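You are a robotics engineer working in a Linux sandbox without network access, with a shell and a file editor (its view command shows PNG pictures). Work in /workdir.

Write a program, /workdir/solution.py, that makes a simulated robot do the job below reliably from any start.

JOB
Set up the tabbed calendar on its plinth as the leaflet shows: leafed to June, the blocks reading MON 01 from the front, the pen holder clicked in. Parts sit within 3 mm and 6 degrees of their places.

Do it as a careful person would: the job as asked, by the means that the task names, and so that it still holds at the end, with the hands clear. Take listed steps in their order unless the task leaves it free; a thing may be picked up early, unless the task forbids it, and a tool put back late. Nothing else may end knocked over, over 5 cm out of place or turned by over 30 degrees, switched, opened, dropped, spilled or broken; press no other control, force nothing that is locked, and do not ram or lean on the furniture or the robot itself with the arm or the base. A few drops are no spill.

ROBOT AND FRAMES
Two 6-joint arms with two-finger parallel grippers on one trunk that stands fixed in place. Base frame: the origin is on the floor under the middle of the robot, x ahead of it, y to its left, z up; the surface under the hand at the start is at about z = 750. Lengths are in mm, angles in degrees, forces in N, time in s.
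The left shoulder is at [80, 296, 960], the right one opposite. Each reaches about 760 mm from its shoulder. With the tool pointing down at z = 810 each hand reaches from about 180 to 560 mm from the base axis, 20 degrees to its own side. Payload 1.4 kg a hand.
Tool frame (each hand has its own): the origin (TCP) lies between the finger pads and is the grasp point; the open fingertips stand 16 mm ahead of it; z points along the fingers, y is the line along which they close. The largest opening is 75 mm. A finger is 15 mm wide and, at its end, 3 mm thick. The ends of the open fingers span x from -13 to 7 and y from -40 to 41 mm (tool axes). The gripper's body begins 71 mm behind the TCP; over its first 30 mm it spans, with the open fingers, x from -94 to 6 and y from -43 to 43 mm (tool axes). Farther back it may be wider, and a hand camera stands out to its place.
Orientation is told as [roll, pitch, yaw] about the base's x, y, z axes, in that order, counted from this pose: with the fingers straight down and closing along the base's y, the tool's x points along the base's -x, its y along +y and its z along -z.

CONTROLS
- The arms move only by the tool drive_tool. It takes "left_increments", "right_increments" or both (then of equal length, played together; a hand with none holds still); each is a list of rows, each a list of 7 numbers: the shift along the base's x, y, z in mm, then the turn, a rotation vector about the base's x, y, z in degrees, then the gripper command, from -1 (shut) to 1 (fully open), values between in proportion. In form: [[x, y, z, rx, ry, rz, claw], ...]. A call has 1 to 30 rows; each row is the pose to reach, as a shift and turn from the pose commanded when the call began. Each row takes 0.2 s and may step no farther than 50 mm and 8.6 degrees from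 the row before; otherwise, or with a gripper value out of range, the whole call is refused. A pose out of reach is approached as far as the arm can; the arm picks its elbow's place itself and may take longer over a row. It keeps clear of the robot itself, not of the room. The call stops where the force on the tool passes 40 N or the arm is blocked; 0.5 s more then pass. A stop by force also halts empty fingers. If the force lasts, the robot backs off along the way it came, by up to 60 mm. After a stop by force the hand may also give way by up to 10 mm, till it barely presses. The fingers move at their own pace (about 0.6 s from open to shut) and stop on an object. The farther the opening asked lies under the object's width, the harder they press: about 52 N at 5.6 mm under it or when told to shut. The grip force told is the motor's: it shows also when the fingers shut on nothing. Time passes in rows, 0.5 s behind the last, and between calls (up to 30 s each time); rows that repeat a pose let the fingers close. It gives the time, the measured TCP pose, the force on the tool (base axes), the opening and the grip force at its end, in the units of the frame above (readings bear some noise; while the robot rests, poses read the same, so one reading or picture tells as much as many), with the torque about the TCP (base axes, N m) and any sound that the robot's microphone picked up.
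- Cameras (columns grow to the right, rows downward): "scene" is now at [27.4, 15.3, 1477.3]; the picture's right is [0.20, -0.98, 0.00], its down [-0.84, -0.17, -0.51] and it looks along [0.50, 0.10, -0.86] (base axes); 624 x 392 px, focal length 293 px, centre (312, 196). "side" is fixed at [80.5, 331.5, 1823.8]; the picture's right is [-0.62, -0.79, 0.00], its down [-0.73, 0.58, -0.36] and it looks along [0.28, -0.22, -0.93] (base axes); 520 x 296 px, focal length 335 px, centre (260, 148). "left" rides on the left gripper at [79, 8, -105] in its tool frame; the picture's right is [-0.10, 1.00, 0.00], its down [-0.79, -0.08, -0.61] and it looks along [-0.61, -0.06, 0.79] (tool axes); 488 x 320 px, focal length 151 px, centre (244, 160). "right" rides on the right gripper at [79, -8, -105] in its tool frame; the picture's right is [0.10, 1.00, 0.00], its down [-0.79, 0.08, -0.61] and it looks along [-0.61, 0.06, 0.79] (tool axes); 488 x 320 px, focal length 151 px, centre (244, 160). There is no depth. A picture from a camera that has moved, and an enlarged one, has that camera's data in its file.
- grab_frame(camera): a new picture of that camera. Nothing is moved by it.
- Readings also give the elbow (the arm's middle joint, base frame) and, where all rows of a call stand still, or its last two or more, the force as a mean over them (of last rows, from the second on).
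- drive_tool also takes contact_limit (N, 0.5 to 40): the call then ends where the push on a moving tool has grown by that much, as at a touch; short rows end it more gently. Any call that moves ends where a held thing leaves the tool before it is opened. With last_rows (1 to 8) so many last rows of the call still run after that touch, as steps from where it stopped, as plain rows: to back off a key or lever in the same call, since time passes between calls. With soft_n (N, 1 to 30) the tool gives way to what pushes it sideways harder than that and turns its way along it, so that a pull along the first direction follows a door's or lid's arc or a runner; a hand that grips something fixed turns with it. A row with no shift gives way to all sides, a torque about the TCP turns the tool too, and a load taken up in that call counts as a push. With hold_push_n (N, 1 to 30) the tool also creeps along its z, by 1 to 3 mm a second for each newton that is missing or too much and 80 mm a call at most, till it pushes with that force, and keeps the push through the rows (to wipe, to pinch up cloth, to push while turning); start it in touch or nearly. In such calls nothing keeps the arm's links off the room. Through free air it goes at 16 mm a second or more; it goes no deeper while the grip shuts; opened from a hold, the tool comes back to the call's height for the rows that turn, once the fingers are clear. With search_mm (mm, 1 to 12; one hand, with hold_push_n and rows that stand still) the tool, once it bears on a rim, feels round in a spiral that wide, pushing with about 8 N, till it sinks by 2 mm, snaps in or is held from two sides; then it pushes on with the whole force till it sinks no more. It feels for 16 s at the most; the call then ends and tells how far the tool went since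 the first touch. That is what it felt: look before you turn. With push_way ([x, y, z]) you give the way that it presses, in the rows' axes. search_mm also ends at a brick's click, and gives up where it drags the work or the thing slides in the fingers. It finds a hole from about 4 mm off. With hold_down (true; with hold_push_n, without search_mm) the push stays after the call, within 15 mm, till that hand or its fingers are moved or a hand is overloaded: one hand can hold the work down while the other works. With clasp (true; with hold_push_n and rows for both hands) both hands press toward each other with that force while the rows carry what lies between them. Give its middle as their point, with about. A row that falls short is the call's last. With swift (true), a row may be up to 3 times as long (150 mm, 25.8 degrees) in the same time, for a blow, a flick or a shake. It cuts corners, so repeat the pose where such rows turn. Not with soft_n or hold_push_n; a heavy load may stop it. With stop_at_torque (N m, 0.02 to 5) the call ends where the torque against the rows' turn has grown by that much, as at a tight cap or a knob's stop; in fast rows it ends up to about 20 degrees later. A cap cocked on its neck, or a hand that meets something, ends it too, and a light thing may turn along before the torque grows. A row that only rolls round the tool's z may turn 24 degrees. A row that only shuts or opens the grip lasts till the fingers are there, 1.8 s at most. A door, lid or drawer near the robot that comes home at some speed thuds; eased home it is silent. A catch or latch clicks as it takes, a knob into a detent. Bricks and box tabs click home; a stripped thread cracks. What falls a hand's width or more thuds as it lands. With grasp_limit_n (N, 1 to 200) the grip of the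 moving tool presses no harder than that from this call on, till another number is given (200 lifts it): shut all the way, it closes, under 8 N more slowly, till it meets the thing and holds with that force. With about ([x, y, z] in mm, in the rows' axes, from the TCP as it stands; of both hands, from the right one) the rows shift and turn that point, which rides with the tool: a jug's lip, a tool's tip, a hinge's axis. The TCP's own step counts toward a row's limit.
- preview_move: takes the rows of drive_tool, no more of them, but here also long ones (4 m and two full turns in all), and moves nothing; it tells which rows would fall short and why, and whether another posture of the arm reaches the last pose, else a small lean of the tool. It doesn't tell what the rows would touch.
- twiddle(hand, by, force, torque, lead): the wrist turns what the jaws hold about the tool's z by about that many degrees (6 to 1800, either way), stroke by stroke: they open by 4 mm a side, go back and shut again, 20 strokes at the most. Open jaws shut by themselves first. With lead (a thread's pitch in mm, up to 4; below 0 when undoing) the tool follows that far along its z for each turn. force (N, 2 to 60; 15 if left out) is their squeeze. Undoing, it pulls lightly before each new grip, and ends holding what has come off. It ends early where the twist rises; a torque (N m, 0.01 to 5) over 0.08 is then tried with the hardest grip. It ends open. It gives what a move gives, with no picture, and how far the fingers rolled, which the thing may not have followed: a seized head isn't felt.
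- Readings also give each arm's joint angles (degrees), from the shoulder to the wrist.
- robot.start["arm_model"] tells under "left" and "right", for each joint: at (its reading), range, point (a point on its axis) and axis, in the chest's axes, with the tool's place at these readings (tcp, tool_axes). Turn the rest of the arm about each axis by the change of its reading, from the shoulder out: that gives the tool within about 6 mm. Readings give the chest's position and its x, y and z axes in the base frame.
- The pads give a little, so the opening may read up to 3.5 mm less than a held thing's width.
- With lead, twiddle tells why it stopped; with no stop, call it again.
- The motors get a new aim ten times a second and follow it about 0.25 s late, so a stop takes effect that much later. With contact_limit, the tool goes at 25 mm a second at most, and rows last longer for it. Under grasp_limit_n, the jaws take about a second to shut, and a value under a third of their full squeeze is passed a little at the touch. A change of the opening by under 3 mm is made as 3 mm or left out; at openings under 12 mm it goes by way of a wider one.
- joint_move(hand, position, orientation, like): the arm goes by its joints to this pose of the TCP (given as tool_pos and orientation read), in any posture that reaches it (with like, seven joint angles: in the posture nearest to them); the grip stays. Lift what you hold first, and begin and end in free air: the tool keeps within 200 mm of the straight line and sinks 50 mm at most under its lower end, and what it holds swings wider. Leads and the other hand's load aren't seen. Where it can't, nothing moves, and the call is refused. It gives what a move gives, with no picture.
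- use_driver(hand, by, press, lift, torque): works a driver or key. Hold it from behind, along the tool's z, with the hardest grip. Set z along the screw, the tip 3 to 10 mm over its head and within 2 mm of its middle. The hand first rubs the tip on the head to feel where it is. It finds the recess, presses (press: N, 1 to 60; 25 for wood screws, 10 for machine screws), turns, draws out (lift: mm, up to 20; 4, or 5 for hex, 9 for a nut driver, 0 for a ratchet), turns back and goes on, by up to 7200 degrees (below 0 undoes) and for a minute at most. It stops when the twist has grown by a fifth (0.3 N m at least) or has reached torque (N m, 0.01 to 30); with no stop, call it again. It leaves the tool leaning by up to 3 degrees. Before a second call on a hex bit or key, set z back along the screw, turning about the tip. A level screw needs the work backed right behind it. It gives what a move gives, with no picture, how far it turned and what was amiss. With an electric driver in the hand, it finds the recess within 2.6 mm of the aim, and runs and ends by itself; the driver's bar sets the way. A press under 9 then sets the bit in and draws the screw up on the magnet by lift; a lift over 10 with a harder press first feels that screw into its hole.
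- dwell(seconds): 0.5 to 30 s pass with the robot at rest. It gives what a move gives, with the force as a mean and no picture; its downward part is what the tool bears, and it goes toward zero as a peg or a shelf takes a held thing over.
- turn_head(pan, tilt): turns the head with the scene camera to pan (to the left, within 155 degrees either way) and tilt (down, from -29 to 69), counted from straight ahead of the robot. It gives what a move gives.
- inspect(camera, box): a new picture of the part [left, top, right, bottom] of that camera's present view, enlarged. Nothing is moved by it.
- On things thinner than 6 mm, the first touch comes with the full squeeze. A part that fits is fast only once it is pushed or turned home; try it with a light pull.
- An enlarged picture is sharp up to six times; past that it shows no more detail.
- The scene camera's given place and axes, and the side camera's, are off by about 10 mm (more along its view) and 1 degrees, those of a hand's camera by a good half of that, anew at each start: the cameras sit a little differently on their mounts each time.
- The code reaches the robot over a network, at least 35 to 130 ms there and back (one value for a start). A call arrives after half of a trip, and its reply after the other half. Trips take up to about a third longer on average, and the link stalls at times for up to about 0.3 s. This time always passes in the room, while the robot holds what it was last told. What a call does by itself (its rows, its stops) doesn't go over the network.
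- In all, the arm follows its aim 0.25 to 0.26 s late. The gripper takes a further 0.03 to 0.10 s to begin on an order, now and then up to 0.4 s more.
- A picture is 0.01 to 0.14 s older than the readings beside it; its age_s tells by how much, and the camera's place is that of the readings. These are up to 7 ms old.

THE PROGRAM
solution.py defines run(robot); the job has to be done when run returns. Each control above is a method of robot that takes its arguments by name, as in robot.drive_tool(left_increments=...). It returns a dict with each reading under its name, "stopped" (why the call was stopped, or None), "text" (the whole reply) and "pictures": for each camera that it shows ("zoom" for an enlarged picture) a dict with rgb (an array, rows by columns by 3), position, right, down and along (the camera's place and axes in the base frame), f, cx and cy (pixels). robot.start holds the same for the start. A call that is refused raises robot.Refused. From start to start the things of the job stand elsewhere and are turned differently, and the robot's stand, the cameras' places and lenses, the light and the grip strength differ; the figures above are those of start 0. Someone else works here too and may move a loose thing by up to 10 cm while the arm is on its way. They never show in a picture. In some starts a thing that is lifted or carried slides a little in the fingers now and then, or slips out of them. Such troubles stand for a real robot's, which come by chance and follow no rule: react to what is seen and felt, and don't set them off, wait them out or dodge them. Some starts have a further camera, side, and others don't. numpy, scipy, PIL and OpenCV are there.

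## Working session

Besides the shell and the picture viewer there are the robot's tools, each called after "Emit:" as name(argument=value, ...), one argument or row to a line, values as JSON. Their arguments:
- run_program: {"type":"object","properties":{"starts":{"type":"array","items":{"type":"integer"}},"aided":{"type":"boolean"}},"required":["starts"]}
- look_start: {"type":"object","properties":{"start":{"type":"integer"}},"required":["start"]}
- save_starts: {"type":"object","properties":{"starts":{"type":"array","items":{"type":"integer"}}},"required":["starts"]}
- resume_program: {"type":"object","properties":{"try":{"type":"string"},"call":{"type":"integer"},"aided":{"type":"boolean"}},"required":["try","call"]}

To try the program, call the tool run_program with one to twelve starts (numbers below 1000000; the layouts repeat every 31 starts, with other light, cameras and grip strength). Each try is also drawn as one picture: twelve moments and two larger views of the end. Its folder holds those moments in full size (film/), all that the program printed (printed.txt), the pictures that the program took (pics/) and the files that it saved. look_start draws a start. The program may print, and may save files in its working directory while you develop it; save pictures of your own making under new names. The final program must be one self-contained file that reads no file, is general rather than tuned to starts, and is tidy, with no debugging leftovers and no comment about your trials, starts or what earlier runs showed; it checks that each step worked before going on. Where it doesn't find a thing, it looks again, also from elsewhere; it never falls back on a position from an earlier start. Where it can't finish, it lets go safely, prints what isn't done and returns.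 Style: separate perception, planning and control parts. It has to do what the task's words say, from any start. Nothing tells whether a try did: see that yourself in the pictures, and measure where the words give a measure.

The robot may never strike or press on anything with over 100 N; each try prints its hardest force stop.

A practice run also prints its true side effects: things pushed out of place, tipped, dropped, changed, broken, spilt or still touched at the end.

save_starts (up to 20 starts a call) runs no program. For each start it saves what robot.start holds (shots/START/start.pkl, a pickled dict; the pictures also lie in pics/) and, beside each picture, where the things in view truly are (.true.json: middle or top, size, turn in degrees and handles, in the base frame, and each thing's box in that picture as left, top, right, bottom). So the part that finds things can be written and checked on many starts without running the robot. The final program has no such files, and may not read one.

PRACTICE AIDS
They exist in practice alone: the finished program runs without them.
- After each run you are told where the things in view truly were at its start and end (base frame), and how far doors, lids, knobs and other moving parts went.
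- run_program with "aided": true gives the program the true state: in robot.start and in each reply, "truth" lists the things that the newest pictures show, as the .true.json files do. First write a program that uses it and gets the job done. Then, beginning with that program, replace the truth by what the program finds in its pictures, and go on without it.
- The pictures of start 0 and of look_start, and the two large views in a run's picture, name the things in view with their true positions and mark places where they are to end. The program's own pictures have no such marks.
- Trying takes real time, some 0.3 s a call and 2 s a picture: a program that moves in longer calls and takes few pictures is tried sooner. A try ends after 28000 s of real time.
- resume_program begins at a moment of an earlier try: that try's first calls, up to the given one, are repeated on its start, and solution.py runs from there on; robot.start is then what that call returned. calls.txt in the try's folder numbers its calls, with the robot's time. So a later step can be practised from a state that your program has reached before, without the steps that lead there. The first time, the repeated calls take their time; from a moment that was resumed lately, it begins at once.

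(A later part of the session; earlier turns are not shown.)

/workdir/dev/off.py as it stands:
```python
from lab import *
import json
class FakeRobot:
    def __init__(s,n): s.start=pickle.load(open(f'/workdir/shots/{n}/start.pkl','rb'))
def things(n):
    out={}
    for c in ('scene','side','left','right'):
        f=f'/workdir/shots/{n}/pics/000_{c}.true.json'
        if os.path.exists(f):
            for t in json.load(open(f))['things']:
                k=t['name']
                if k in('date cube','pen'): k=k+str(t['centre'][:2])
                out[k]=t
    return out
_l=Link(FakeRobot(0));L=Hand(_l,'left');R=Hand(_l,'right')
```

```bash
cd /workdir && ls -la . src dev && wc -l src/*.py dev/*.py && cat /tmp/t.py
```

```text
.:
total 52
drwxr-xr-x  8 agent agent 4096 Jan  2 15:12 .
drwxr-xr-x 22 root  root  4096 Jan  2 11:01 ..
drwxr-xr-x  3 agent agent 4096 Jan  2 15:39 dev
-rw-r--r--  1 agent agent  622 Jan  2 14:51 mont.py
drwxr-xr-x  2 agent agent 4096 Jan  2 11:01 pics
-rwxr-xr-x  1 agent agent   96 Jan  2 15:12 py
drwxr-xr-x 17 agent agent 4096 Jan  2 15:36 runs
drwxr-xr-x 22 agent agent 4096 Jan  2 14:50 shots
-rwxr-xr-x  1 agent agent  356 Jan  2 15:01 show
-rw-r--r--  1 agent agent  885 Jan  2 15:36 solution.py
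drwxr-xr-x  3 agent agent 4096 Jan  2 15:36 src
drwxr-xr-x  3 agent agent 4096 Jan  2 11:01 start0

dev:
total 40
drwxr-xr-x 3 agent agent 4096 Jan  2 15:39 .
drwxr-xr-x 8 agent agent 4096 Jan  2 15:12 ..
drwxr-xr-x 2 agent agent 4096 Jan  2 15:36 __pycache__
-rw-r--r-- 1 agent agent 4111 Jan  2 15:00 base.py
-rw-r--r-- 1 agent agent 2519 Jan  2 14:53 kin.py
-rw-r--r-- 1 agent agent 3190 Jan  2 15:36 lab.py
-rw-r--r-- 1 agent agent 1277 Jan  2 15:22 mdl0.py
-rw-r--r-- 1 agent agent  538 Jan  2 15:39 off.py
-rw-r--r-- 1 agent agent 3573 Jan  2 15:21 util.py

src:
total 56
drwxr-xr-x 3 agent agent  4096 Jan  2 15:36 .
drwxr-xr-x 8 agent agent  4096 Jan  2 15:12 ..
drwxr-xr-x 2 agent agent  4096 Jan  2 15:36 __pycache__
-rw-r--r-- 1 agent agent 11558 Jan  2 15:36 arms.py
-rw-r--r-- 1 agent agent  2646 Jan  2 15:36 eyes.py
-rw-r--r-- 1 agent agent  2654 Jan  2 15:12 geometry.py
-rw-r--r-- 1 agent agent  4911 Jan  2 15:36 parts.py
-rw-r--r-- 1 agent agent 13286 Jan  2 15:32 vision.py
  249 src/arms.py
   62 src/eyes.py
  114 src/geometry.py
  110 src/parts.py
  271 src/vision.py
   77 dev/base.py
   53 dev/kin.py
   48 dev/lab.py
   21 dev/mdl0.py
   15 dev/off.py
   56 dev/util.py
 1076 total
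from off import *
names={}
for n in range(20):
    T=things(n);pad=np.array(T['desk pad']['centre'])
    for k,t in T.items():
        if 'leaf' in k and k!='leaflet' or k.startswith(('date','pen[')): continue
        names.setdefault(k,[]).append((np.array(t['centre'])-pad*[1,1,0],t.get('size'),t.get('yaw'),t.get('foot_top_z')))
for k,v in names.items():
    a=np.array([x[0] for x in v]);print(k,len(v),a.min(0),a.max(0),v[0][1:],sorted(set(x[2] for x in v if x[2] is not None))[:6])
def foot(psi,a,roll,x=0,depth=24):
    z=rz(psi)@rx(-a)@Y;R_=axes_from(z,roll*Z)
    return pose(R_,np.array([x,FOOT+depth,-4.4])-R_@FINGERTIP)
for n in range(20):
    T=things(n);c=T['tabbed calendar'];C=pose(rz(c['yaw']),c['centre'])@offset(0,81.5,1)
    s=''
    for psi in (-55,-40,-25,0,25,40,55):
        best=None
        for a in range(10,50,5):
            r=[min(L.room_at(C@foot(psi,a,roll)),L.room_at(C@foot(psi,a,roll)@offset(0,0,-50))) for roll in (1,-1)]
            if max(r)>7: best=(a,''.join(ch for ch,q in zip('+-',r) if q>7));break
        s+=f' {psi}:{best[0]}{best[1]:2s}' if best else f' {psi}:none'
    print(n,c['centre'][:2],T['calendar plinth']['centre'][:2],T['calendar plinth']['yaw'],'pad',T['desk pad']['centre'][:2],s)
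```

```bash
cd /workdir && cat src/geometry.py src/arms.py
```

```text
# ======================================================================
# Geometry: poses are 4 x 4 matrices, lengths are mm, angles are degrees
# ======================================================================
import itertools

import cv2
import numpy as np
from scipy.spatial.transform import Rotation

X, Y, Z = np.eye(3)
TOOL_DOWN = np.diag([-1.0, 1.0, -1.0])


def unit(v):
    v = np.asarray(v, float)
    return v / np.maximum(np.linalg.norm(v, axis=-1, keepdims=True), 1e-12)


def length(v):
    return float(np.linalg.norm(v))


def wrap(angle, period=360.0):
    return (angle + period / 2) % period - period / 2


def turn(rotvec):
    return Rotation.from_rotvec(np.radians(rotvec)).as_matrix()


def rx(angle):
    return turn(angle * X)


def ry(angle):
    return turn(angle * Y)


def rz(angle):
    return turn(angle * Z)


def rotvec_of(rotation):
    return np.degrees(Rotation.from_matrix(rotation[:3, :3]).as_rotvec())


def angle_between(a, b):
    return float(np.degrees(np.arccos(np.clip(unit(a) @ unit(b), -1, 1))))


def nearest_rotation(matrix):
    u, _, v = np.linalg.svd(matrix)
    return u @ v


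def axes_from(z, y):
    """The rotation with this z axis whose y axis lies nearest to y."""
    z = unit(z)
    y = unit(y - z * (z @ y))
    return np.column_stack([np.cross(y, z), y, z])


def pose(rotation=None, position=(0, 0, 0)):
    result = np.eye(4)
    if rotation is not None:
        result[:3, :3] = rotation[:3, :3]
    result[:3, 3] = position
    return result


def offset(x=0.0, y=0.0, z=0.0):
    return pose(None, (x, y, z))


def inverse(frame):
    return pose(frame[:3, :3].T, -frame[:3, :3].T @ frame[:3, 3])


def place_of(frame):
    return frame[:3, 3].copy()


def yaw_of(frame):
    return float(np.degrees(np.arctan2(frame[1, 0], frame[0, 0])))


def tilt_of(frame):
    return angle_between(frame[:3, 2], Z)


def transform(frame, points):
    return np.asarray(points, float) @ frame[:3, :3].T + frame[:3, 3]


def shifted(frame, shift):
    return pose(frame, frame[:3, 3] + shift)


def turned_about(frame, rotation, centre):
    return pose(rotation @ frame[:3, :3], centre + rotation @ (frame[:3, 3] - centre))


def nudged(frame, step):
    """The frame after a shift and a turn about its own origin, both in the outer axes."""
    return pose(turn(step[3:6]) @ frame[:3, :3], frame[:3, 3] + step[:3])


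def difference(goal, start):
    """The step for which nudged(start, step) is goal."""
    return np.r_[goal[:3, 3] - start[:3, 3], rotvec_of(goal[:3, :3] @ start[:3, :3].T)]


def box_corners(low, high):
    return np.array(list(itertools.product(*zip(low, high))), float)
from parts import *
# ======================================================================
# Control: kinematics, and a hand that makes up for friction and offsets
# ======================================================================
ROW_MM, ROW_DEGREES = 44.0, 7.6
FULL_OPENING = 75.0


class Chain:
    """The kinematics of one arm."""

    MOVING = [0, 1, 3, 4, 5, 6]

    def __init__(self, model, chest):
        self.rest = np.array(model["at"])[self.MOVING]
        self.low, self.high = np.array(model["range"])[self.MOVING].T
        self.points = transform(chest, np.array(model["point"])[self.MOVING])
        self.axes = unit(np.array(model["axis"])[self.MOVING] @ chest[:3, :3].T)
        self.tool = chest @ pose(nearest_rotation(np.array(model["tool_axes"]).T), model["tcp"])
        self.skews = np.cross(np.eye(3), self.axes[:, None])
        self.squares = self.skews @ self.skews

    def links(self, joints):
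        """The tool's pose, and a point on each joint's axis with that axis."""
        angles = np.radians(joints - self.rest)[:, None, None]
        turns = np.eye(3) + np.sin(angles) * self.skews + (1 - np.cos(angles)) * self.squares
        rotation, shift, points, axes = np.eye(3), np.zeros(3), np.zeros((6, 3)), np.zeros((6, 3))
        for k in range(6):
            points[k], axes[k] = rotation @ self.points[k] + shift, rotation @ self.axes[k]
            rotation = rotation @ turns[k]
            shift = points[k] - rotation @ self.points[k]
        return pose(rotation, shift) @ self.tool, points, axes

    def forward(self, joints):
        return self.links(joints)[0]

    def jacobian(self, joints, point):
        """How a point that rides on the tool shifts and turns for a degree of each joint."""
        _, points, axes = self.links(joints)
        return np.r_[np.radians(np.cross(axes, point - points)).T, axes.T]

    def solve(self, goal, seed):
        """The joint angles nearest to this pose, and by how many mm they miss it."""
        joints = np.array(seed, float)
        for _ in range(30):
            tool, points, axes = self.links(joints)
            miss = difference(goal, tool) * [1, 1, 1, 3, 3, 3]
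            if length(miss) < 0.02:
                break
            slope = np.r_[np.radians(np.cross(axes, tool[:3, 3] - points)).T, 3 * axes.T]
            step = np.linalg.solve(slope.T @ slope + 0.02 * np.eye(6), slope.T @ miss)
            moved = np.clip(joints + step * min(1, 25 / np.abs(step).max()), self.low, self.high)
            if length(moved - joints) < 0.002:
                break
            joints = moved
        return joints, length(miss)

    def room(self, joints):
        """Degrees to the nearest end of a joint's range."""
        return float(np.minimum(joints - self.low, self.high - joints).min())


class Link:
    """The robot and its newest readings."""

    def __init__(self, robot):
        self.robot = robot
        self.readings = dict(robot.start)

    def call(self, control, **arguments):
        reply = getattr(self.robot, control)(**arguments)
        self.readings.update(reply)
        return reply

    def picture(self, camera, box=None):
        if box is None:
            return self.call("grab_frame", camera=camera)["pictures"][camera]
        return self.call("inspect", camera=camera, box=[int(edge) for edge in box])["pictures"]["zoom"]


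class Hand:
    """One arm. Poses are true ones: the motors' readings corrected by the offsets learnt so far."""

    DEAD_BAND = np.array([0.33, 0.75, 0.6, 0.45, 0.45, 0.55])
    RIPPLE = np.array([0.07, 0.15, 0.15, 0.14, 0.14, 0.15])
    OFFSET_DOUBT = np.array([1.2, 0.7, 0.9, 1.5, 1.8, 3.5, 12, 12, 8])

    def __init__(self, link, name):
        self.link, self.name = link, name
        readings = link.readings
        chest = pose(nearest_rotation(np.array(readings["chest axes"]).T), readings["chest position"])
        self.chain = Chain(readings["arm_model"][name], chest)
        self.aim = self.motor_pose()
        self.claw = float(np.clip(2 * self.opening / FULL_OPENING - 1, -1, 1))
        self.leads = np.array([-self.DEAD_BAND, self.DEAD_BAND])
        self.offsets, self.offset_spread = np.zeros(9), np.diag(self.OFFSET_DOUBT ** 2)
        self.halted = None

    def reading(self, key):
        return np.array(self.link.readings[f"{self.name}_{key}"], float)

    @property
    def opening(self):
        return float(self.reading("gripper_width"))

    def motor_pose(self):
        rotation = Rotation.from_euler("xyz", self.reading("orientation"), degrees=True).as_matrix()
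        return pose(rotation @ TOOL_DOWN, self.reading("tool_pos"))

    @property
    def joints(self):
        return self.chain.solve(self.motor_pose(), self.reading("joint angles")[Chain.MOVING])[0]

    def pose_at(self, joints):
        return shifted(self.chain.forward(joints + self.offsets[:6]), self.offsets[6:])

    @property
    def pose(self):
        return self.pose_at(self.joints)

    def joints_for(self, goal, seed=None):
        """The motor angles for a true pose, or None if it is out of reach."""
        goal = shifted(goal, -self.offsets[6:])
        for start in (seed, self.chain.rest):
            if start is not None:
                joints, miss = self.chain.solve(goal, start)
                if miss < 0.5:
                    return joints - self.offsets[:6]
        return None

    def room_at(self, goal):
        joints = self.joints_for(goal)
        return -90.0 if joints is None else self.chain.room(joints)

    def learn_offsets(self, seen, known):
        """Corrects the offsets from the pose at which a part with a known pose was seen."""
        tool = self.pose
        miss = difference(known @ inverse(seen) @ tool, tool)
        slope = np.c_[self.chain.jacobian(self.joints, place_of(tool) - self.offsets[6:]), np.eye(6, 3)]
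        noise = np.diag(np.square([1.5, 1.5, 1.5, 0.3, 0.3, 0.3]))
        gain = self.offset_spread @ slope.T @ np.linalg.inv(slope @ self.offset_spread @ slope.T + noise)
        self.offsets += gain @ miss
        self.offset_spread -= gain @ slope @ self.offset_spread

    def send(self, aims, **options):
        """Drives the motors through these poses. Tells whether the last one was commanded."""
        rows, self.halted = [], None
        for aim in aims:
            before = rows[-1] if rows else self.aim
            step = difference(aim, before)
            count = int(max(length(step[:3]) / 49, length(step[3:]) / 8.4)) + 1
            rows += [nudged(before, step * (k + 1) / count) for k in range(count)]
        for first in range(0, len(rows), 18):
            part = rows[first:first + 18]
            increments = [[*map(float, difference(row, self.aim)), self.claw] for row in part]
            reply = self.link.call("drive_tool", **{f"{self.name}_increments": increments}, **options)
            self.halted = reply["stopped"] or next((key for key in reply if "out of reach" in key), None)
            self.aim = self.motor_pose() if self.halted else part[-1]
            if self.halted:
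                return False
        return True

    def follow(self, path, learn=True, **options):
        """Takes the joints along a path, each commanded ahead by the lead that its friction needs."""
        at, aims = self.joints, []
        for joints in path:
            way = np.clip((joints - at) / 0.08, -1, 1)
            lead = self.leads.mean(0) + way * (self.leads[1] - self.leads[0]) / 2
            aims.append(self.chain.forward(np.clip(joints + lead, self.chain.low + 0.3, self.chain.high - 0.3)))
            at = joints
        done = self.send(aims, **options)
        if done and learn:
            miss = np.clip((at - self.joints) * np.abs(way), -6, 6)
            own = np.clip(miss, -0.3, 0.3)
            self.leads += miss - own + 0.2 * own
            self.leads[(way > 0).astype(int), np.arange(6)] += 0.35 * own
            half = np.clip((self.leads[1] - self.leads[0]) / 2, 0.5 * self.DEAD_BAND, 1.8 * self.DEAD_BAND)
            self.leads = self.leads.mean(0) + [-half, half]
        return done

    def path_through(self, poses, pace=1.0):
        """Joint angles along straight lines through these poses, or None if one is out of reach."""
        path, before = [self.joints], self.pose
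        for goal in poses:
            step = difference(goal, before)
            count = int(max(length(step[:3]) / ROW_MM, length(step[3:]) / ROW_DEGREES) / pace) + 1
            for k in range(count):
                path.append(self.joints_for(nudged(before, step * (k + 1) / count), path[-1]))
                if path[-1] is None:
                    return None
            before = goal
        return path[1:]

    def swing_path(self, goal, pace=1.0):
        """Joint angles along a straight line in joint space, eased at both ends."""
        start = self.joints
        end = self.joints_for(goal, start)
        if end is None:
            return None
        knots = [self.chain.forward(start + (end - start) * share) for share in np.linspace(0, 1, 9)]
        steps = np.array([difference(b, a) for a, b in zip(knots, knots[1:])])
        rows = 8 * max(np.linalg.norm(steps[:, :3], axis=1).max() / ROW_MM,
                       np.linalg.norm(steps[:, 3:], axis=1).max() / ROW_DEGREES) / pace
        speeds = np.r_[0.5, np.ones(int(rows)), 0.5]
        return [start + (end - start) * share for share in np.cumsum(speeds) / speeds.sum()]

    def glide(self, *poses, pace=1.0, **options):
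        path = self.path_through(poses, pace)
        return path is not None and self.follow(path, **options)

    def swing(self, goal, pace=1.0, **options):
        path = self.swing_path(goal, pace)
        return path is not None and self.follow(path, **options)

    def settle(self, goal, point=None, within=(0.7, 0.7, 1.0, 1.0, 1.0, 0.7), tries=7):
        """Brings a point of the tool frame to its place, moving only the joints that help.

        within gives the error to put up with: three shifts and three turns, in the base axes.
        """
        carried = offset(*(FINGERTIP if point is None else point))
        weights = 1 / np.array(within, float)
        for attempt in range(tries + 1):
            joints = self.joints
            at = self.pose_at(joints) @ carried
            miss = difference(goal @ carried, at) * weights
            if np.abs(miss).max() < 1 or attempt == tries:
                break
            if np.abs(miss).max() > 8:
                moved = self.glide(goal, pace=0.4)
            else:
                slope = self.chain.jacobian(joints, place_of(at) - self.offsets[6:]) * weights[:, None]
                moved = self.follow([joints + self.steadiest_step(slope, miss)])
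            if not moved:
                return False
        return bool(np.abs(miss).max() < 2)

    def steadiest_step(self, slope, miss):
        """The joint step that leaves the least error, given that each joint moved adds its ripple."""
        ripple = (slope ** 2).sum(0) * self.RIPPLE ** 2
        options = []
        for used in list(itertools.product((0.0, 1.0), repeat=6))[1:]:
            part = slope * used
            step = np.linalg.solve(part.T @ part + 0.01 * np.eye(6), part.T @ miss)
            options.append((length(miss - part @ step) ** 2 + ripple @ used, step))
        return min(options, key=lambda option: option[0])[1]

    def open_to(self, opening, **options):
        self.claw = float(np.clip(2 * opening / FULL_OPENING - 1, -1, 1))
        return self.send([self.aim], **options)
```

```bash
cd /workdir && cat src/vision.py src/parts.py src/eyes.py
```

```text
from geometry import *
# ======================================================================
# Perception, general part: pictures, and fitting edge models to them
# ======================================================================
PLAIN = np.zeros(3)
LIGHTER = np.ones(3) / np.sqrt(3)
DARKER = -LIGHTER


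class View:
    """A picture together with the camera that took it."""

    def __init__(self, picture, camera):
        self.rgb = np.asarray(picture["rgb"], np.float32)[..., :3]
        self.size = np.array(self.rgb.shape[1::-1])
        self.focal = picture["f"]
        self.centre = np.array([picture["cx"], picture["cy"]])
        self.camera = camera
        self.smooth = cv2.GaussianBlur(self.rgb, (0, 0), 0.7)
        self.free = np.ones(self.rgb.shape[:2], np.uint8)

    @property
    def eye(self):
        return self.camera[:3, 3]

    def project(self, points):
        local = (np.asarray(points, float) - self.eye) @ self.camera[:3, :3]
        return local[..., :2] / np.maximum(local[..., 2:], 1.0) * self.focal + self.centre

    def rays(self, pixels):
        flat = (np.asarray(pixels, float) - self.centre) / self.focal
        return np.concatenate([flat, np.ones_like(flat[..., :1])], -1) @ self.camera[:3, :3].T

    def on_level(self, pixels, height):
        rays = self.rays(pixels)
        return self.eye + rays * (height - self.eye[2]) / np.minimum(rays[..., 2:], -1e-3)

    def scale_at(self, point):
        """Pixels per mm at this point."""
        return self.focal / max((point - self.eye) @ self.camera[:3, 2], 20.0)

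    def read(self, image, pixels):
        """The image's values at any array of pixel places."""
        flat = np.clip(pixels, -9, 9999).reshape(-1, 2).astype(np.float32) - 0.5
        padded = np.pad(flat, ((0, -len(flat) % 512), (0, 0))).reshape(-1, 512, 2)
        values = cv2.remap(image, padded, None, cv2.INTER_LINEAR, borderMode=cv2.BORDER_REPLICATE)
        values = values.reshape(-1, *image.shape[2:])[:len(flat)]
        return values.reshape(*pixels.shape[:-1], *image.shape[2:])

    def colours(self, points):
        return self.read(self.smooth, self.project(points))

    def shows(self, pixels, border=2):
        inside = ((pixels > border) & (pixels < self.size - border)).all(-1)
        return inside & (self.read(self.free, pixels) > 0)

    def hide(self, points, margin=3):
        """Marks the outline of a convex body as blocking the view."""
        hull = cv2.convexHull(np.clip(self.project(points), -9999, 9999).astype(np.int32))
        cv2.fillConvexPoly(self.free, hull, 0)
        cv2.polylines(self.free, [hull], True, 0, 2 * int(margin) + 1)


class Edges:
    """The edges of a part, in its own frame, cut into short straight pieces.

    A piece shows while the camera lies ahead of both of its two facings. It is looked for as
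    a rise of its tint (a colour mix) in the direction of its side, or as any change of colour
    if its tint is PLAIN.
    """

    def __init__(self, piece=10.0):
        self.piece = piece
        self.table = np.zeros((0, 6, 3))

    @property
    def ends(self):
        return self.table[:, :2]

    def line(self, a, b, facings, side, tint, trim=0.8):
        a, b = np.array(a, float), np.array(b, float)
        along = unit(b - a)
        count = max(1, round(length(b - a) / self.piece + 0.01))
        knots = np.linspace(a + trim * along, b - trim * along, count + 1)
        rest = np.tile(np.array([*unit(facings), side, tint], float), (count, 1, 1))
        self.table = np.r_[self.table, np.concatenate([knots[:-1, None], knots[1:, None], rest], 1)]
        return self

    def rim(self, points, normal, inward, tint, trim=0.8):
        """The border of a flat face with this normal."""
            self.line(a, b, (normal, normal), inward, tint, trim)
        return self

    def box(self, low, high, tint, crease=PLAIN):
        """A box, whose outline has this tint; crease is that of a side as against the top."""
        bounds = np.array([low, high], float)
        for axis in range(3):
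            i, j = sorted({0, 1, 2} - {axis})
            for side_i, side_j in itertools.product((0, 1), repeat=2):
                ends = bounds.copy()
                ends[:, i], ends[:, j] = bounds[side_i, i], bounds[side_j, j]
                first, second = np.eye(3)[[i, j]] * [[2 * side_i - 1], [2 * side_j - 1]]
                self.line(*ends, (first, -second), -second, tint)
                self.line(*ends, (-first, second), -first, tint)
                self.line(*ends, (first, second), -second, crease if j == 2 else PLAIN)
        return self

    def ring(self, centre, radius, tint, count=16):
        angles = np.linspace(0, 2 * np.pi, count + 1)
        spokes = np.c_[np.cos(angles), np.sin(angles), 0 * angles]
        points = centre + spokes * radius * 2 / (1 + np.cos(np.pi / count))
            self.line(a, b, (Z, Z), unit(centre - (a + b) / 2), tint, trim=0)
        return self

    def add(self, other, frame):
        table = other.table.copy()
        table[:, :5] = table[:, :5] @ frame[:3, :3].T
        table[:, :2] += frame[:3, 3]
        self.table = np.r_[self.table, table]
        return self

    def seen_from(self, eye):
        """The ends, sides and tints of the pieces that show from this place."""
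        facing = (self.table[:, 2:4] * unit(eye - self.ends.mean(1))[:, None]).sum(-1)
        shown = self.table[facing.min(1) > 0.02]
        return shown[:, :2], shown[:, 4], shown[:, 5]


def edge_pieces(view, model, frame):
    """Where the model's visible pieces lie: ends in space and in the picture, normals, tints."""
    ends, sides, tints = model.seen_from(transform(inverse(frame), view.eye))
    ends, sides = transform(frame, ends), sides @ frame[:3, :3].T
    pixels = view.project(ends)
    along = pixels[:, 1] - pixels[:, 0]
    normals = unit(along[:, ::-1] * [1, -1])
    toward = view.project(ends.mean(1) + sides) - view.project(ends.mean(1))
    normals *= np.where((normals * toward).sum(-1) < 0, -1, 1)[:, None]
    keep = view.shows(pixels).all(1) & (np.linalg.norm(along, axis=-1) > 1.5)
    return ends[keep], pixels[keep], normals[keep], tints[keep]


def edge_strength(rise, level, tints):
    """How much like the wanted edge each colour step is, for its brightness."""
    tinted = np.abs(tints).sum(-1) > 0
    strength = np.where(tinted, np.maximum((rise * tints).sum(-1), 0), np.linalg.norm(rise, axis=-1))
    return strength, strength / (level + 25)


def find_edges(view, model, frame, reach):
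    """For each visible piece, the edge found within reach (mm) to its sides.

    Gives the pieces' middles, the pixels found, the edges' normals and their clearness (0 to 1).
    """
    ends, pixels, normals, tints = edge_pieces(view, model, frame)
    middles = ends.mean(1)
    if not len(ends):
        return middles, pixels[:, 0], normals, np.zeros(0)
    depth = np.maximum((middles - view.eye) @ view.camera[:3, 2], 20)
    span = np.clip(reach * view.focal / depth, 2.0, 70.0)
    steps = np.arange(-int(span.max()) - 3, int(span.max()) + 3.1, 0.5)
    share = np.linspace(0.08, 0.92, 6)[None, :, None]
    base = pixels[:, :1] * (1 - share) + pixels[:, 1:] * share
    probes = base[:, :, None] + steps[:, None] * normals[:, None, None]
    profile = view.read(view.smooth, probes).mean(1)
    rise = profile[:, 4:] - profile[:, :-4]
    steps = steps[2:-2]
    strength, contrast = edge_strength(rise, profile[:, 2:-2].mean(-1), tints[:, None])
    peaks = np.zeros_like(strength, bool)
    peaks[:, 1:-1] = (strength[:, 1:-1] >= strength[:, :-2]) & (strength[:, 1:-1] > strength[:, 2:])
    peaks &= (np.abs(steps) <= span[:, None]) & view.shows(probes[:, 2, 2:-2])
    clear = contrast / (contrast + 0.15) * peaks
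    best = np.clip((clear * np.exp(-0.7 * (steps / span[:, None]) ** 2)).argmax(1), 1, len(steps) - 2)
    rows = np.arange(len(best))
    before, at, after = (strength[rows, best + k] for k in (-1, 0, 1))
    fraction = np.clip(0.5 * (after - before) / np.maximum(2 * at - before - after, 1e-6), -0.5, 0.5)
    found = view.project(middles) + (steps[best] + 0.5 * fraction)[:, None] * normals
    return middles, found, normals, np.clip((clear[rows, best] - 0.15) / 0.4, 0, 1)


class Fit:
    """A fitted pose, the share and the number of pieces that lie on edges, and its spread."""

    def __init__(self, frame, support, count, spread):
        self.frame, self.support, self.count, self.spread = frame, support, count, spread


def fit_edges(views, model, guess, doubt, reaches=(4, 2.5, 1.5, 1), start=None):
    """Moves a model from its guessed pose onto the edges in the views.

    doubt tells how far the guess may be off: three shifts and three turns, in the outer axes.
    """
    prior = np.diag(1 / np.square(np.asarray(doubt, float)))
    frame = guess if start is None else start
    normal, support, count = prior, 0.0, 0
    for reach in reaches:
        found = [find_edges(view, model, frame, reach) for view in views]
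        local = [transform(inverse(frame), each[0]) for each in found]
        for _ in range(4):
            normal, pull, near = prior.copy(), prior @ difference(guess, frame), []
            for view, points, (_, pixels, normals, clear) in zip(views, local, found):
                points = transform(frame, points)
                depth = np.maximum((points - view.eye) @ view.camera[:3, 2], 20)
                at = view.project(points)
                lean = -((at - view.centre) * normals).sum(-1, keepdims=True) / view.focal
                slope = np.c_[normals, lean] @ view.camera[:3, :3].T * (view.focal / depth)[:, None]
                slope = np.c_[slope, np.radians(np.cross(points - frame[:3, 3], slope))]
                miss = ((pixels - at) * normals).sum(-1)
                noise = np.hypot(0.5, 0.15 * view.focal / depth)
                width = np.maximum(noise, 0.3 * reach * view.focal / depth)
                weight = clear / (1 + (miss / width) ** 2) ** 2 / noise ** 2
                normal += slope.T @ (slope * weight[:, None])
                pull += slope.T @ (miss * weight)
                near.append((np.abs(miss) < 1.6 * noise) * np.minimum(2 * clear, 1))
            frame = nudged(frame, np.linalg.solve(normal, pull))
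        near = np.concatenate(near)
        support, count = (float(near.mean()) if len(near) else 0.0), int(near.sum())
    return Fit(frame, support, count, np.sqrt(np.diag(np.linalg.inv(normal))))


def rank_poses(view, model, frames, blur):
    """A score for each of many similar poses: how well the model's edges lie on edges there."""
    frames = np.asarray(frames)
    ends, sides, tints = model.seen_from(transform(inverse(frames[0]), view.eye))
    if not len(ends):
        return np.zeros(len(frames))
    sigma = float(np.clip(blur * view.scale_at(transform(frames[0], ends.mean((0, 1)))), 0.7, 25))
    image = cv2.GaussianBlur(view.rgb, (0, 0), sigma)
    middles = ends.mean(1)
    points = np.concatenate([middles, middles + unit(ends[:, 1] - ends[:, 0]), middles + sides])
    pixels = view.project(points @ frames[:, :3, :3].transpose(0, 2, 1) + frames[:, None, :3, 3])
    centres, ahead, aside = np.split(pixels, 3, axis=1)
    normals = unit((ahead - centres)[..., ::-1] * [1, -1])
    normals *= np.sign((normals * (aside - centres)).sum(-1, keepdims=True))
    inner, outer = (view.read(image, centres + side * 1.3 * sigma * normals) for side in (1, -1))
    _, contrast = edge_strength(inner - outer, (inner + outer).mean(-1) / 2, tints)
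    return np.where(view.shows(centres), contrast / (contrast + 0.2), 0.15).mean(1)


def search_pose(view, model, guess, doubt, size, seed):
    """Narrows a cloud of poses round the guess down on those that suit the picture best."""
    chance = np.random.default_rng(seed)
    doubt = np.asarray(doubt, float)
    mean, spread = np.zeros(6), np.eye(6)
    lever = np.repeat([1.0, np.radians(size)], 3) * doubt
    for _ in range(8):
        draws = chance.multivariate_normal(mean, spread, 300)
        draws[0] = mean
        frames = np.tile(guess, (len(draws), 1, 1))
        frames[:, :3, :3] = turn(draws[:, 3:] * doubt[3:]) @ guess[:3, :3]
        frames[:, :3, 3] += draws[:, :3] * doubt[:3]
        across = np.linalg.eigvalsh(spread * np.outer(lever, lever))[-2]
        blur = np.clip(0.4 * np.sqrt(across), 0.02 * size, 0.08 * size + 1)
        scores = rank_poses(view, model, frames, blur) - 0.001 * (draws ** 2).sum(1)
        best = draws[np.argsort(-scores)[:20]]
        mean, spread = best[:10].mean(0), 0.85 * np.cov(best.T) + 0.15 * spread
    return nudged(guess, mean * doubt)


def locate(view, model, guess, doubt, enough=0.7):
    """The model's pose in one picture; searches widely if the nearest fit is not good enough."""
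    size = length(model.ends.std((0, 1)))
    best = fit_edges([view], model, guess, doubt)
    for seed in range(4):
        if best.support >= enough + 0.1 * (seed == 0):
            break
        start = search_pose(view, model, guess, doubt, size, seed)
        fit = fit_edges([view], model, guess, doubt, start=start)
        best = max(best, fit, key=lambda each: each.count * each.support)
    return best
from vision import *
# ======================================================================
# The parts: their sizes, and edge models of them
# ======================================================================
PAD_TOP = 755.0
PLINTH_TOP = 773.0

# Plinth frame: origin in the middle of its top, x to its right, y to its back.
PLINTH_LOW, PLINTH_HIGH = np.array([-162.5, -90, -18]), np.array([162.5, 90, 0])
RECESS_DEPTH = 5.0
GROOVES = np.array([[-17.6, -8.1, 0], [-17.6, 72.0, 0]])
GROOVE_SIZE = np.array([268.8, 11.6])
POCKETS = {"weekday": np.array([-79.6, -62.4, 0]), "white": np.array([-22.7, -62.4, 0]),
           "red": np.array([18.3, -62.4, 0])}
HOLE = np.array([134.1, -53.4, 0])

# Block frames: origin in the middle, z up; the weekday block reads MON from -y.
BLOCK_SIZES = {"weekday": np.array([62.0, 30, 30]), "white": np.full(3, 30.0), "red": np.full(3, 30.0)}

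# Calendar frame: origin in the middle of the ring axis, x to the right, y from foot to rings,
# z out of the front page.
HALF_WIDTH, FOOT, PAGE_FOOT = 109.0, -171.4, -138.5
TAB_END, TAB_PITCH, TAB_HEIGHT = 133.0, 21.43, 20.1
EAR_END, EAR_TOP = 128.5, -144.5
FRONT_FACE, BACK_FACE = -1.8, -7.0
HINGE, SPREAD = np.array([0, -8, -4.4]), 28.0
TAB_COLOURS = np.array([[48, 98, 175], [118, 68, 160], [52, 142, 92],
                        [205, 168, 42], [215, 105, 52], [178, 48, 55]], float)

WOOD_TINT = unit([1, -1, 0])
BOARD_TINT = unit([-1, -0.2, 1.2])


def chroma(colour):
    return unit(colour - np.mean(colour, -1, keepdims=True))


def add_recess(edges, centre, size):
    """The rim of a rectangular recess, and the foot of each wall that can be seen."""
    corners = centre + np.array([[-1, -1, 0], [1, -1, 0], [1, 1, 0], [-1, 1, 0]]) * np.r_[size, 0] / 2
    for k, wall in enumerate((Y, -X, -Y, X)):
        a, b = corners[k], corners[(k + 1) % 4]
        sunk = 2.2 * wall - 4.7 * Z
        edges.line(a, b, (Z, wall), wall - Z, DARKER, trim=1.5)
        edges.line(a, b, (Z, -wall), wall, DARKER, trim=1.5)
        edges.line(a + sunk, b + sunk, (wall - 0.15 * Z, (size[1 - k % 2] - 2) * Z - 5 * wall), Z, DARKER, trim=2.5)


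def plinth_edges():
    edges = Edges(14).box(PLINTH_LOW, PLINTH_HIGH, WOOD_TINT, crease=DARKER)
    for groove in GROOVES:
        add_recess(edges, groove, GROOVE_SIZE)
    for name, pocket in POCKETS.items():
        add_recess(edges, pocket, BLOCK_SIZES[name][:2] + [3.5, 4.2])
    return edges.ring(HOLE - 0.8 * Z, 5.5, DARKER, count=10)


def tab_corners(month):
    """The corners of a month's tab (January is 0) while its leaf lies on the front board."""
    side = 1 - 2 * (month % 2)
    low = PAGE_FOOT + month // 2 * TAB_PITCH
    corners = np.array([[HALF_WIDTH, low, 0], [TAB_END, low, 0],
                        [TAB_END, low + TAB_HEIGHT, 0], [HALF_WIDTH, low + TAB_HEIGHT, 0]]) * [side, 1, 1]
    corners[:, 2] = 1 + (3.7 - 0.42 * month) * corners[:, 1] / PAGE_FOOT
    return corners


def calendar_edges(first_month=0):
    """The front of the calendar, with the leaves from this month on."""
    edges = Edges(15)
    span = np.array([-X, X]) * HALF_WIDTH
    edges.line(*span + [0, FOOT, FRONT_FACE], (Z, Y), Y, BOARD_TINT)
    edges.line(*span + [0, FOOT, FRONT_FACE], (Z, -Y), Y, BOARD_TINT)
    if first_month == 0:
        edges.rim(span + Z, Z, -Y, LIGHTER)
        edges.rim(span + [0, -74.7, 3.0], Z, Y, LIGHTER)
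        edges.rim([[-100, -99.6, 3.7], [-3, -99.6, 3.7]], Z, -Y, LIGHTER)
        edges.rim([[1, -86.0, 3.3], [105, -86.0, 3.3]], Z, -Y, LIGHTER)
    for month in range(first_month, 12):
        corners = tab_corners(month)
        for k in range(4):
            a, b = corners[k], corners[(k + 1) % 4]
            edges.rim([a, b], Z, unit(corners.mean(0) - (a + b) / 2), chroma(TAB_COLOURS[month % 6]))
    return edges


# Tool frame. The outline of the finger on the +y side, with y counted from its pad.
FINGER_INNER = np.array([[-10.3, 0.8, 13.8], [-18.0, 0.8, 5.8], [-24.5, 0.8, -3.2],
                         [-31.6, 0.8, -15.2], [-39.3, 0.8, -27.2], [-43.0, 0.8, -33.2]])
FINGER_OUTER = np.array([[4.4, 2.5, 14.8], [4.4, 4.0, 6.8], [4.3, 5.9, -3.2], [4.6, 7.5, -13.2],
                         [4.9, 11.5, -23.2], [4.8, 15.8, -33.2], [4.7, 20.1, -43.2]])
FINGER_HULL = np.array([[5, 0, 16], [-11, 0, 16], [5, 3, 16], [5, 8, -13], [5, 28, -60],
                        [5, 0, -60], [-25, 0, -3], [-60, 0, -58], [-60, 28, -60]], float)
FINGERTIP = np.array([-3.0, 0, 16])


def finger_points(points, side, opening):
    return (points + [0, opening / 2, 0]) * [1, side, 1]


def finger_edges(opening):
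    edges = Edges(6)
    for side in (1, -1):
        edges.rim(finger_points(FINGER_INNER, side, opening), [3, 0, -4], side * Y, DARKER, trim=0.3)
        edges.rim(finger_points(FINGER_OUTER, side, opening), [3, 0, -4], -side * Y, DARKER, trim=0.3)
    return edges


PLINTH_EDGES = plinth_edges()
CALENDAR_EDGES = calendar_edges()
from arms import *
# ======================================================================
# Perception: the cameras
# ======================================================================


def given_camera(picture):
    axes = np.column_stack([picture["right"], picture["down"], picture["along"]])
    return pose(nearest_rotation(axes), picture["position"])


class Camera:
    """A camera whose pose is kept more exactly than its pictures tell."""

    def __init__(self, link, name):
        self.link, self.name = link, name
        self.lens = link.robot.start["pictures"][name]
        self.pose = given_camera(self.lens)

    def look(self, points=None, margin=6):
        """A new view; with points, one enlarged on them."""
        camera, box = self.pose, None
        if points is not None:
            whole = View(self.lens, camera)
            pixels = whole.project(points)
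            low, high = (np.clip(corner, 0, whole.size) for corner in (pixels.min(0) - margin, pixels.max(0) + margin))
            half = np.maximum(high - low, whole.size / 6) / 2
            middle = np.clip((low + high) / 2, half, whole.size - half)
            box = np.r_[middle - half, middle + half] if (2 * half < 0.9 * whole.size).all() else None
        return View(self.link.picture(self.name, box), camera)


class HandCamera(Camera):
    """The camera on a hand. Its place on the hand is measured on the outline of the fingers."""

    def __init__(self, hand):
        self.link, self.name, self.hand = hand.link, hand.name, hand
        self.lens = self.link.robot.start["pictures"][self.name]
        self.mount = inverse(hand.motor_pose()) @ given_camera(self.lens)

    @property
    def pose(self):
        return self.hand.pose @ self.mount

    def measure_mount(self):
        """Tells whether the fingers stood out well enough."""
        eye = offset(*place_of(self.mount))
        model = Edges().add(finger_edges(self.hand.opening), inverse(eye))
        view = Camera.look(self, transform(self.hand.pose @ eye, model.ends[:, 0]), margin=18)
        view.camera = self.mount
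        fit = locate(view, model, eye, (5, 4, 5, 0.4, 0.4, 0.4), enough=0.85)
        if fit.support > 0.75:
            self.mount = eye @ inverse(fit.frame) @ self.mount
        return fit.support > 0.75

    def look(self, points=None, margin=6):
        view = super().look(points, margin)
        tool = self.hand.pose
        for side in (1, -1):
            view.hide(transform(tool, finger_points(FINGER_HULL, side, self.hand.opening)), 2)
        view.hide(transform(tool, box_corners([-60, -50, -90], [14, 50, -56])), 2)
        return view
```

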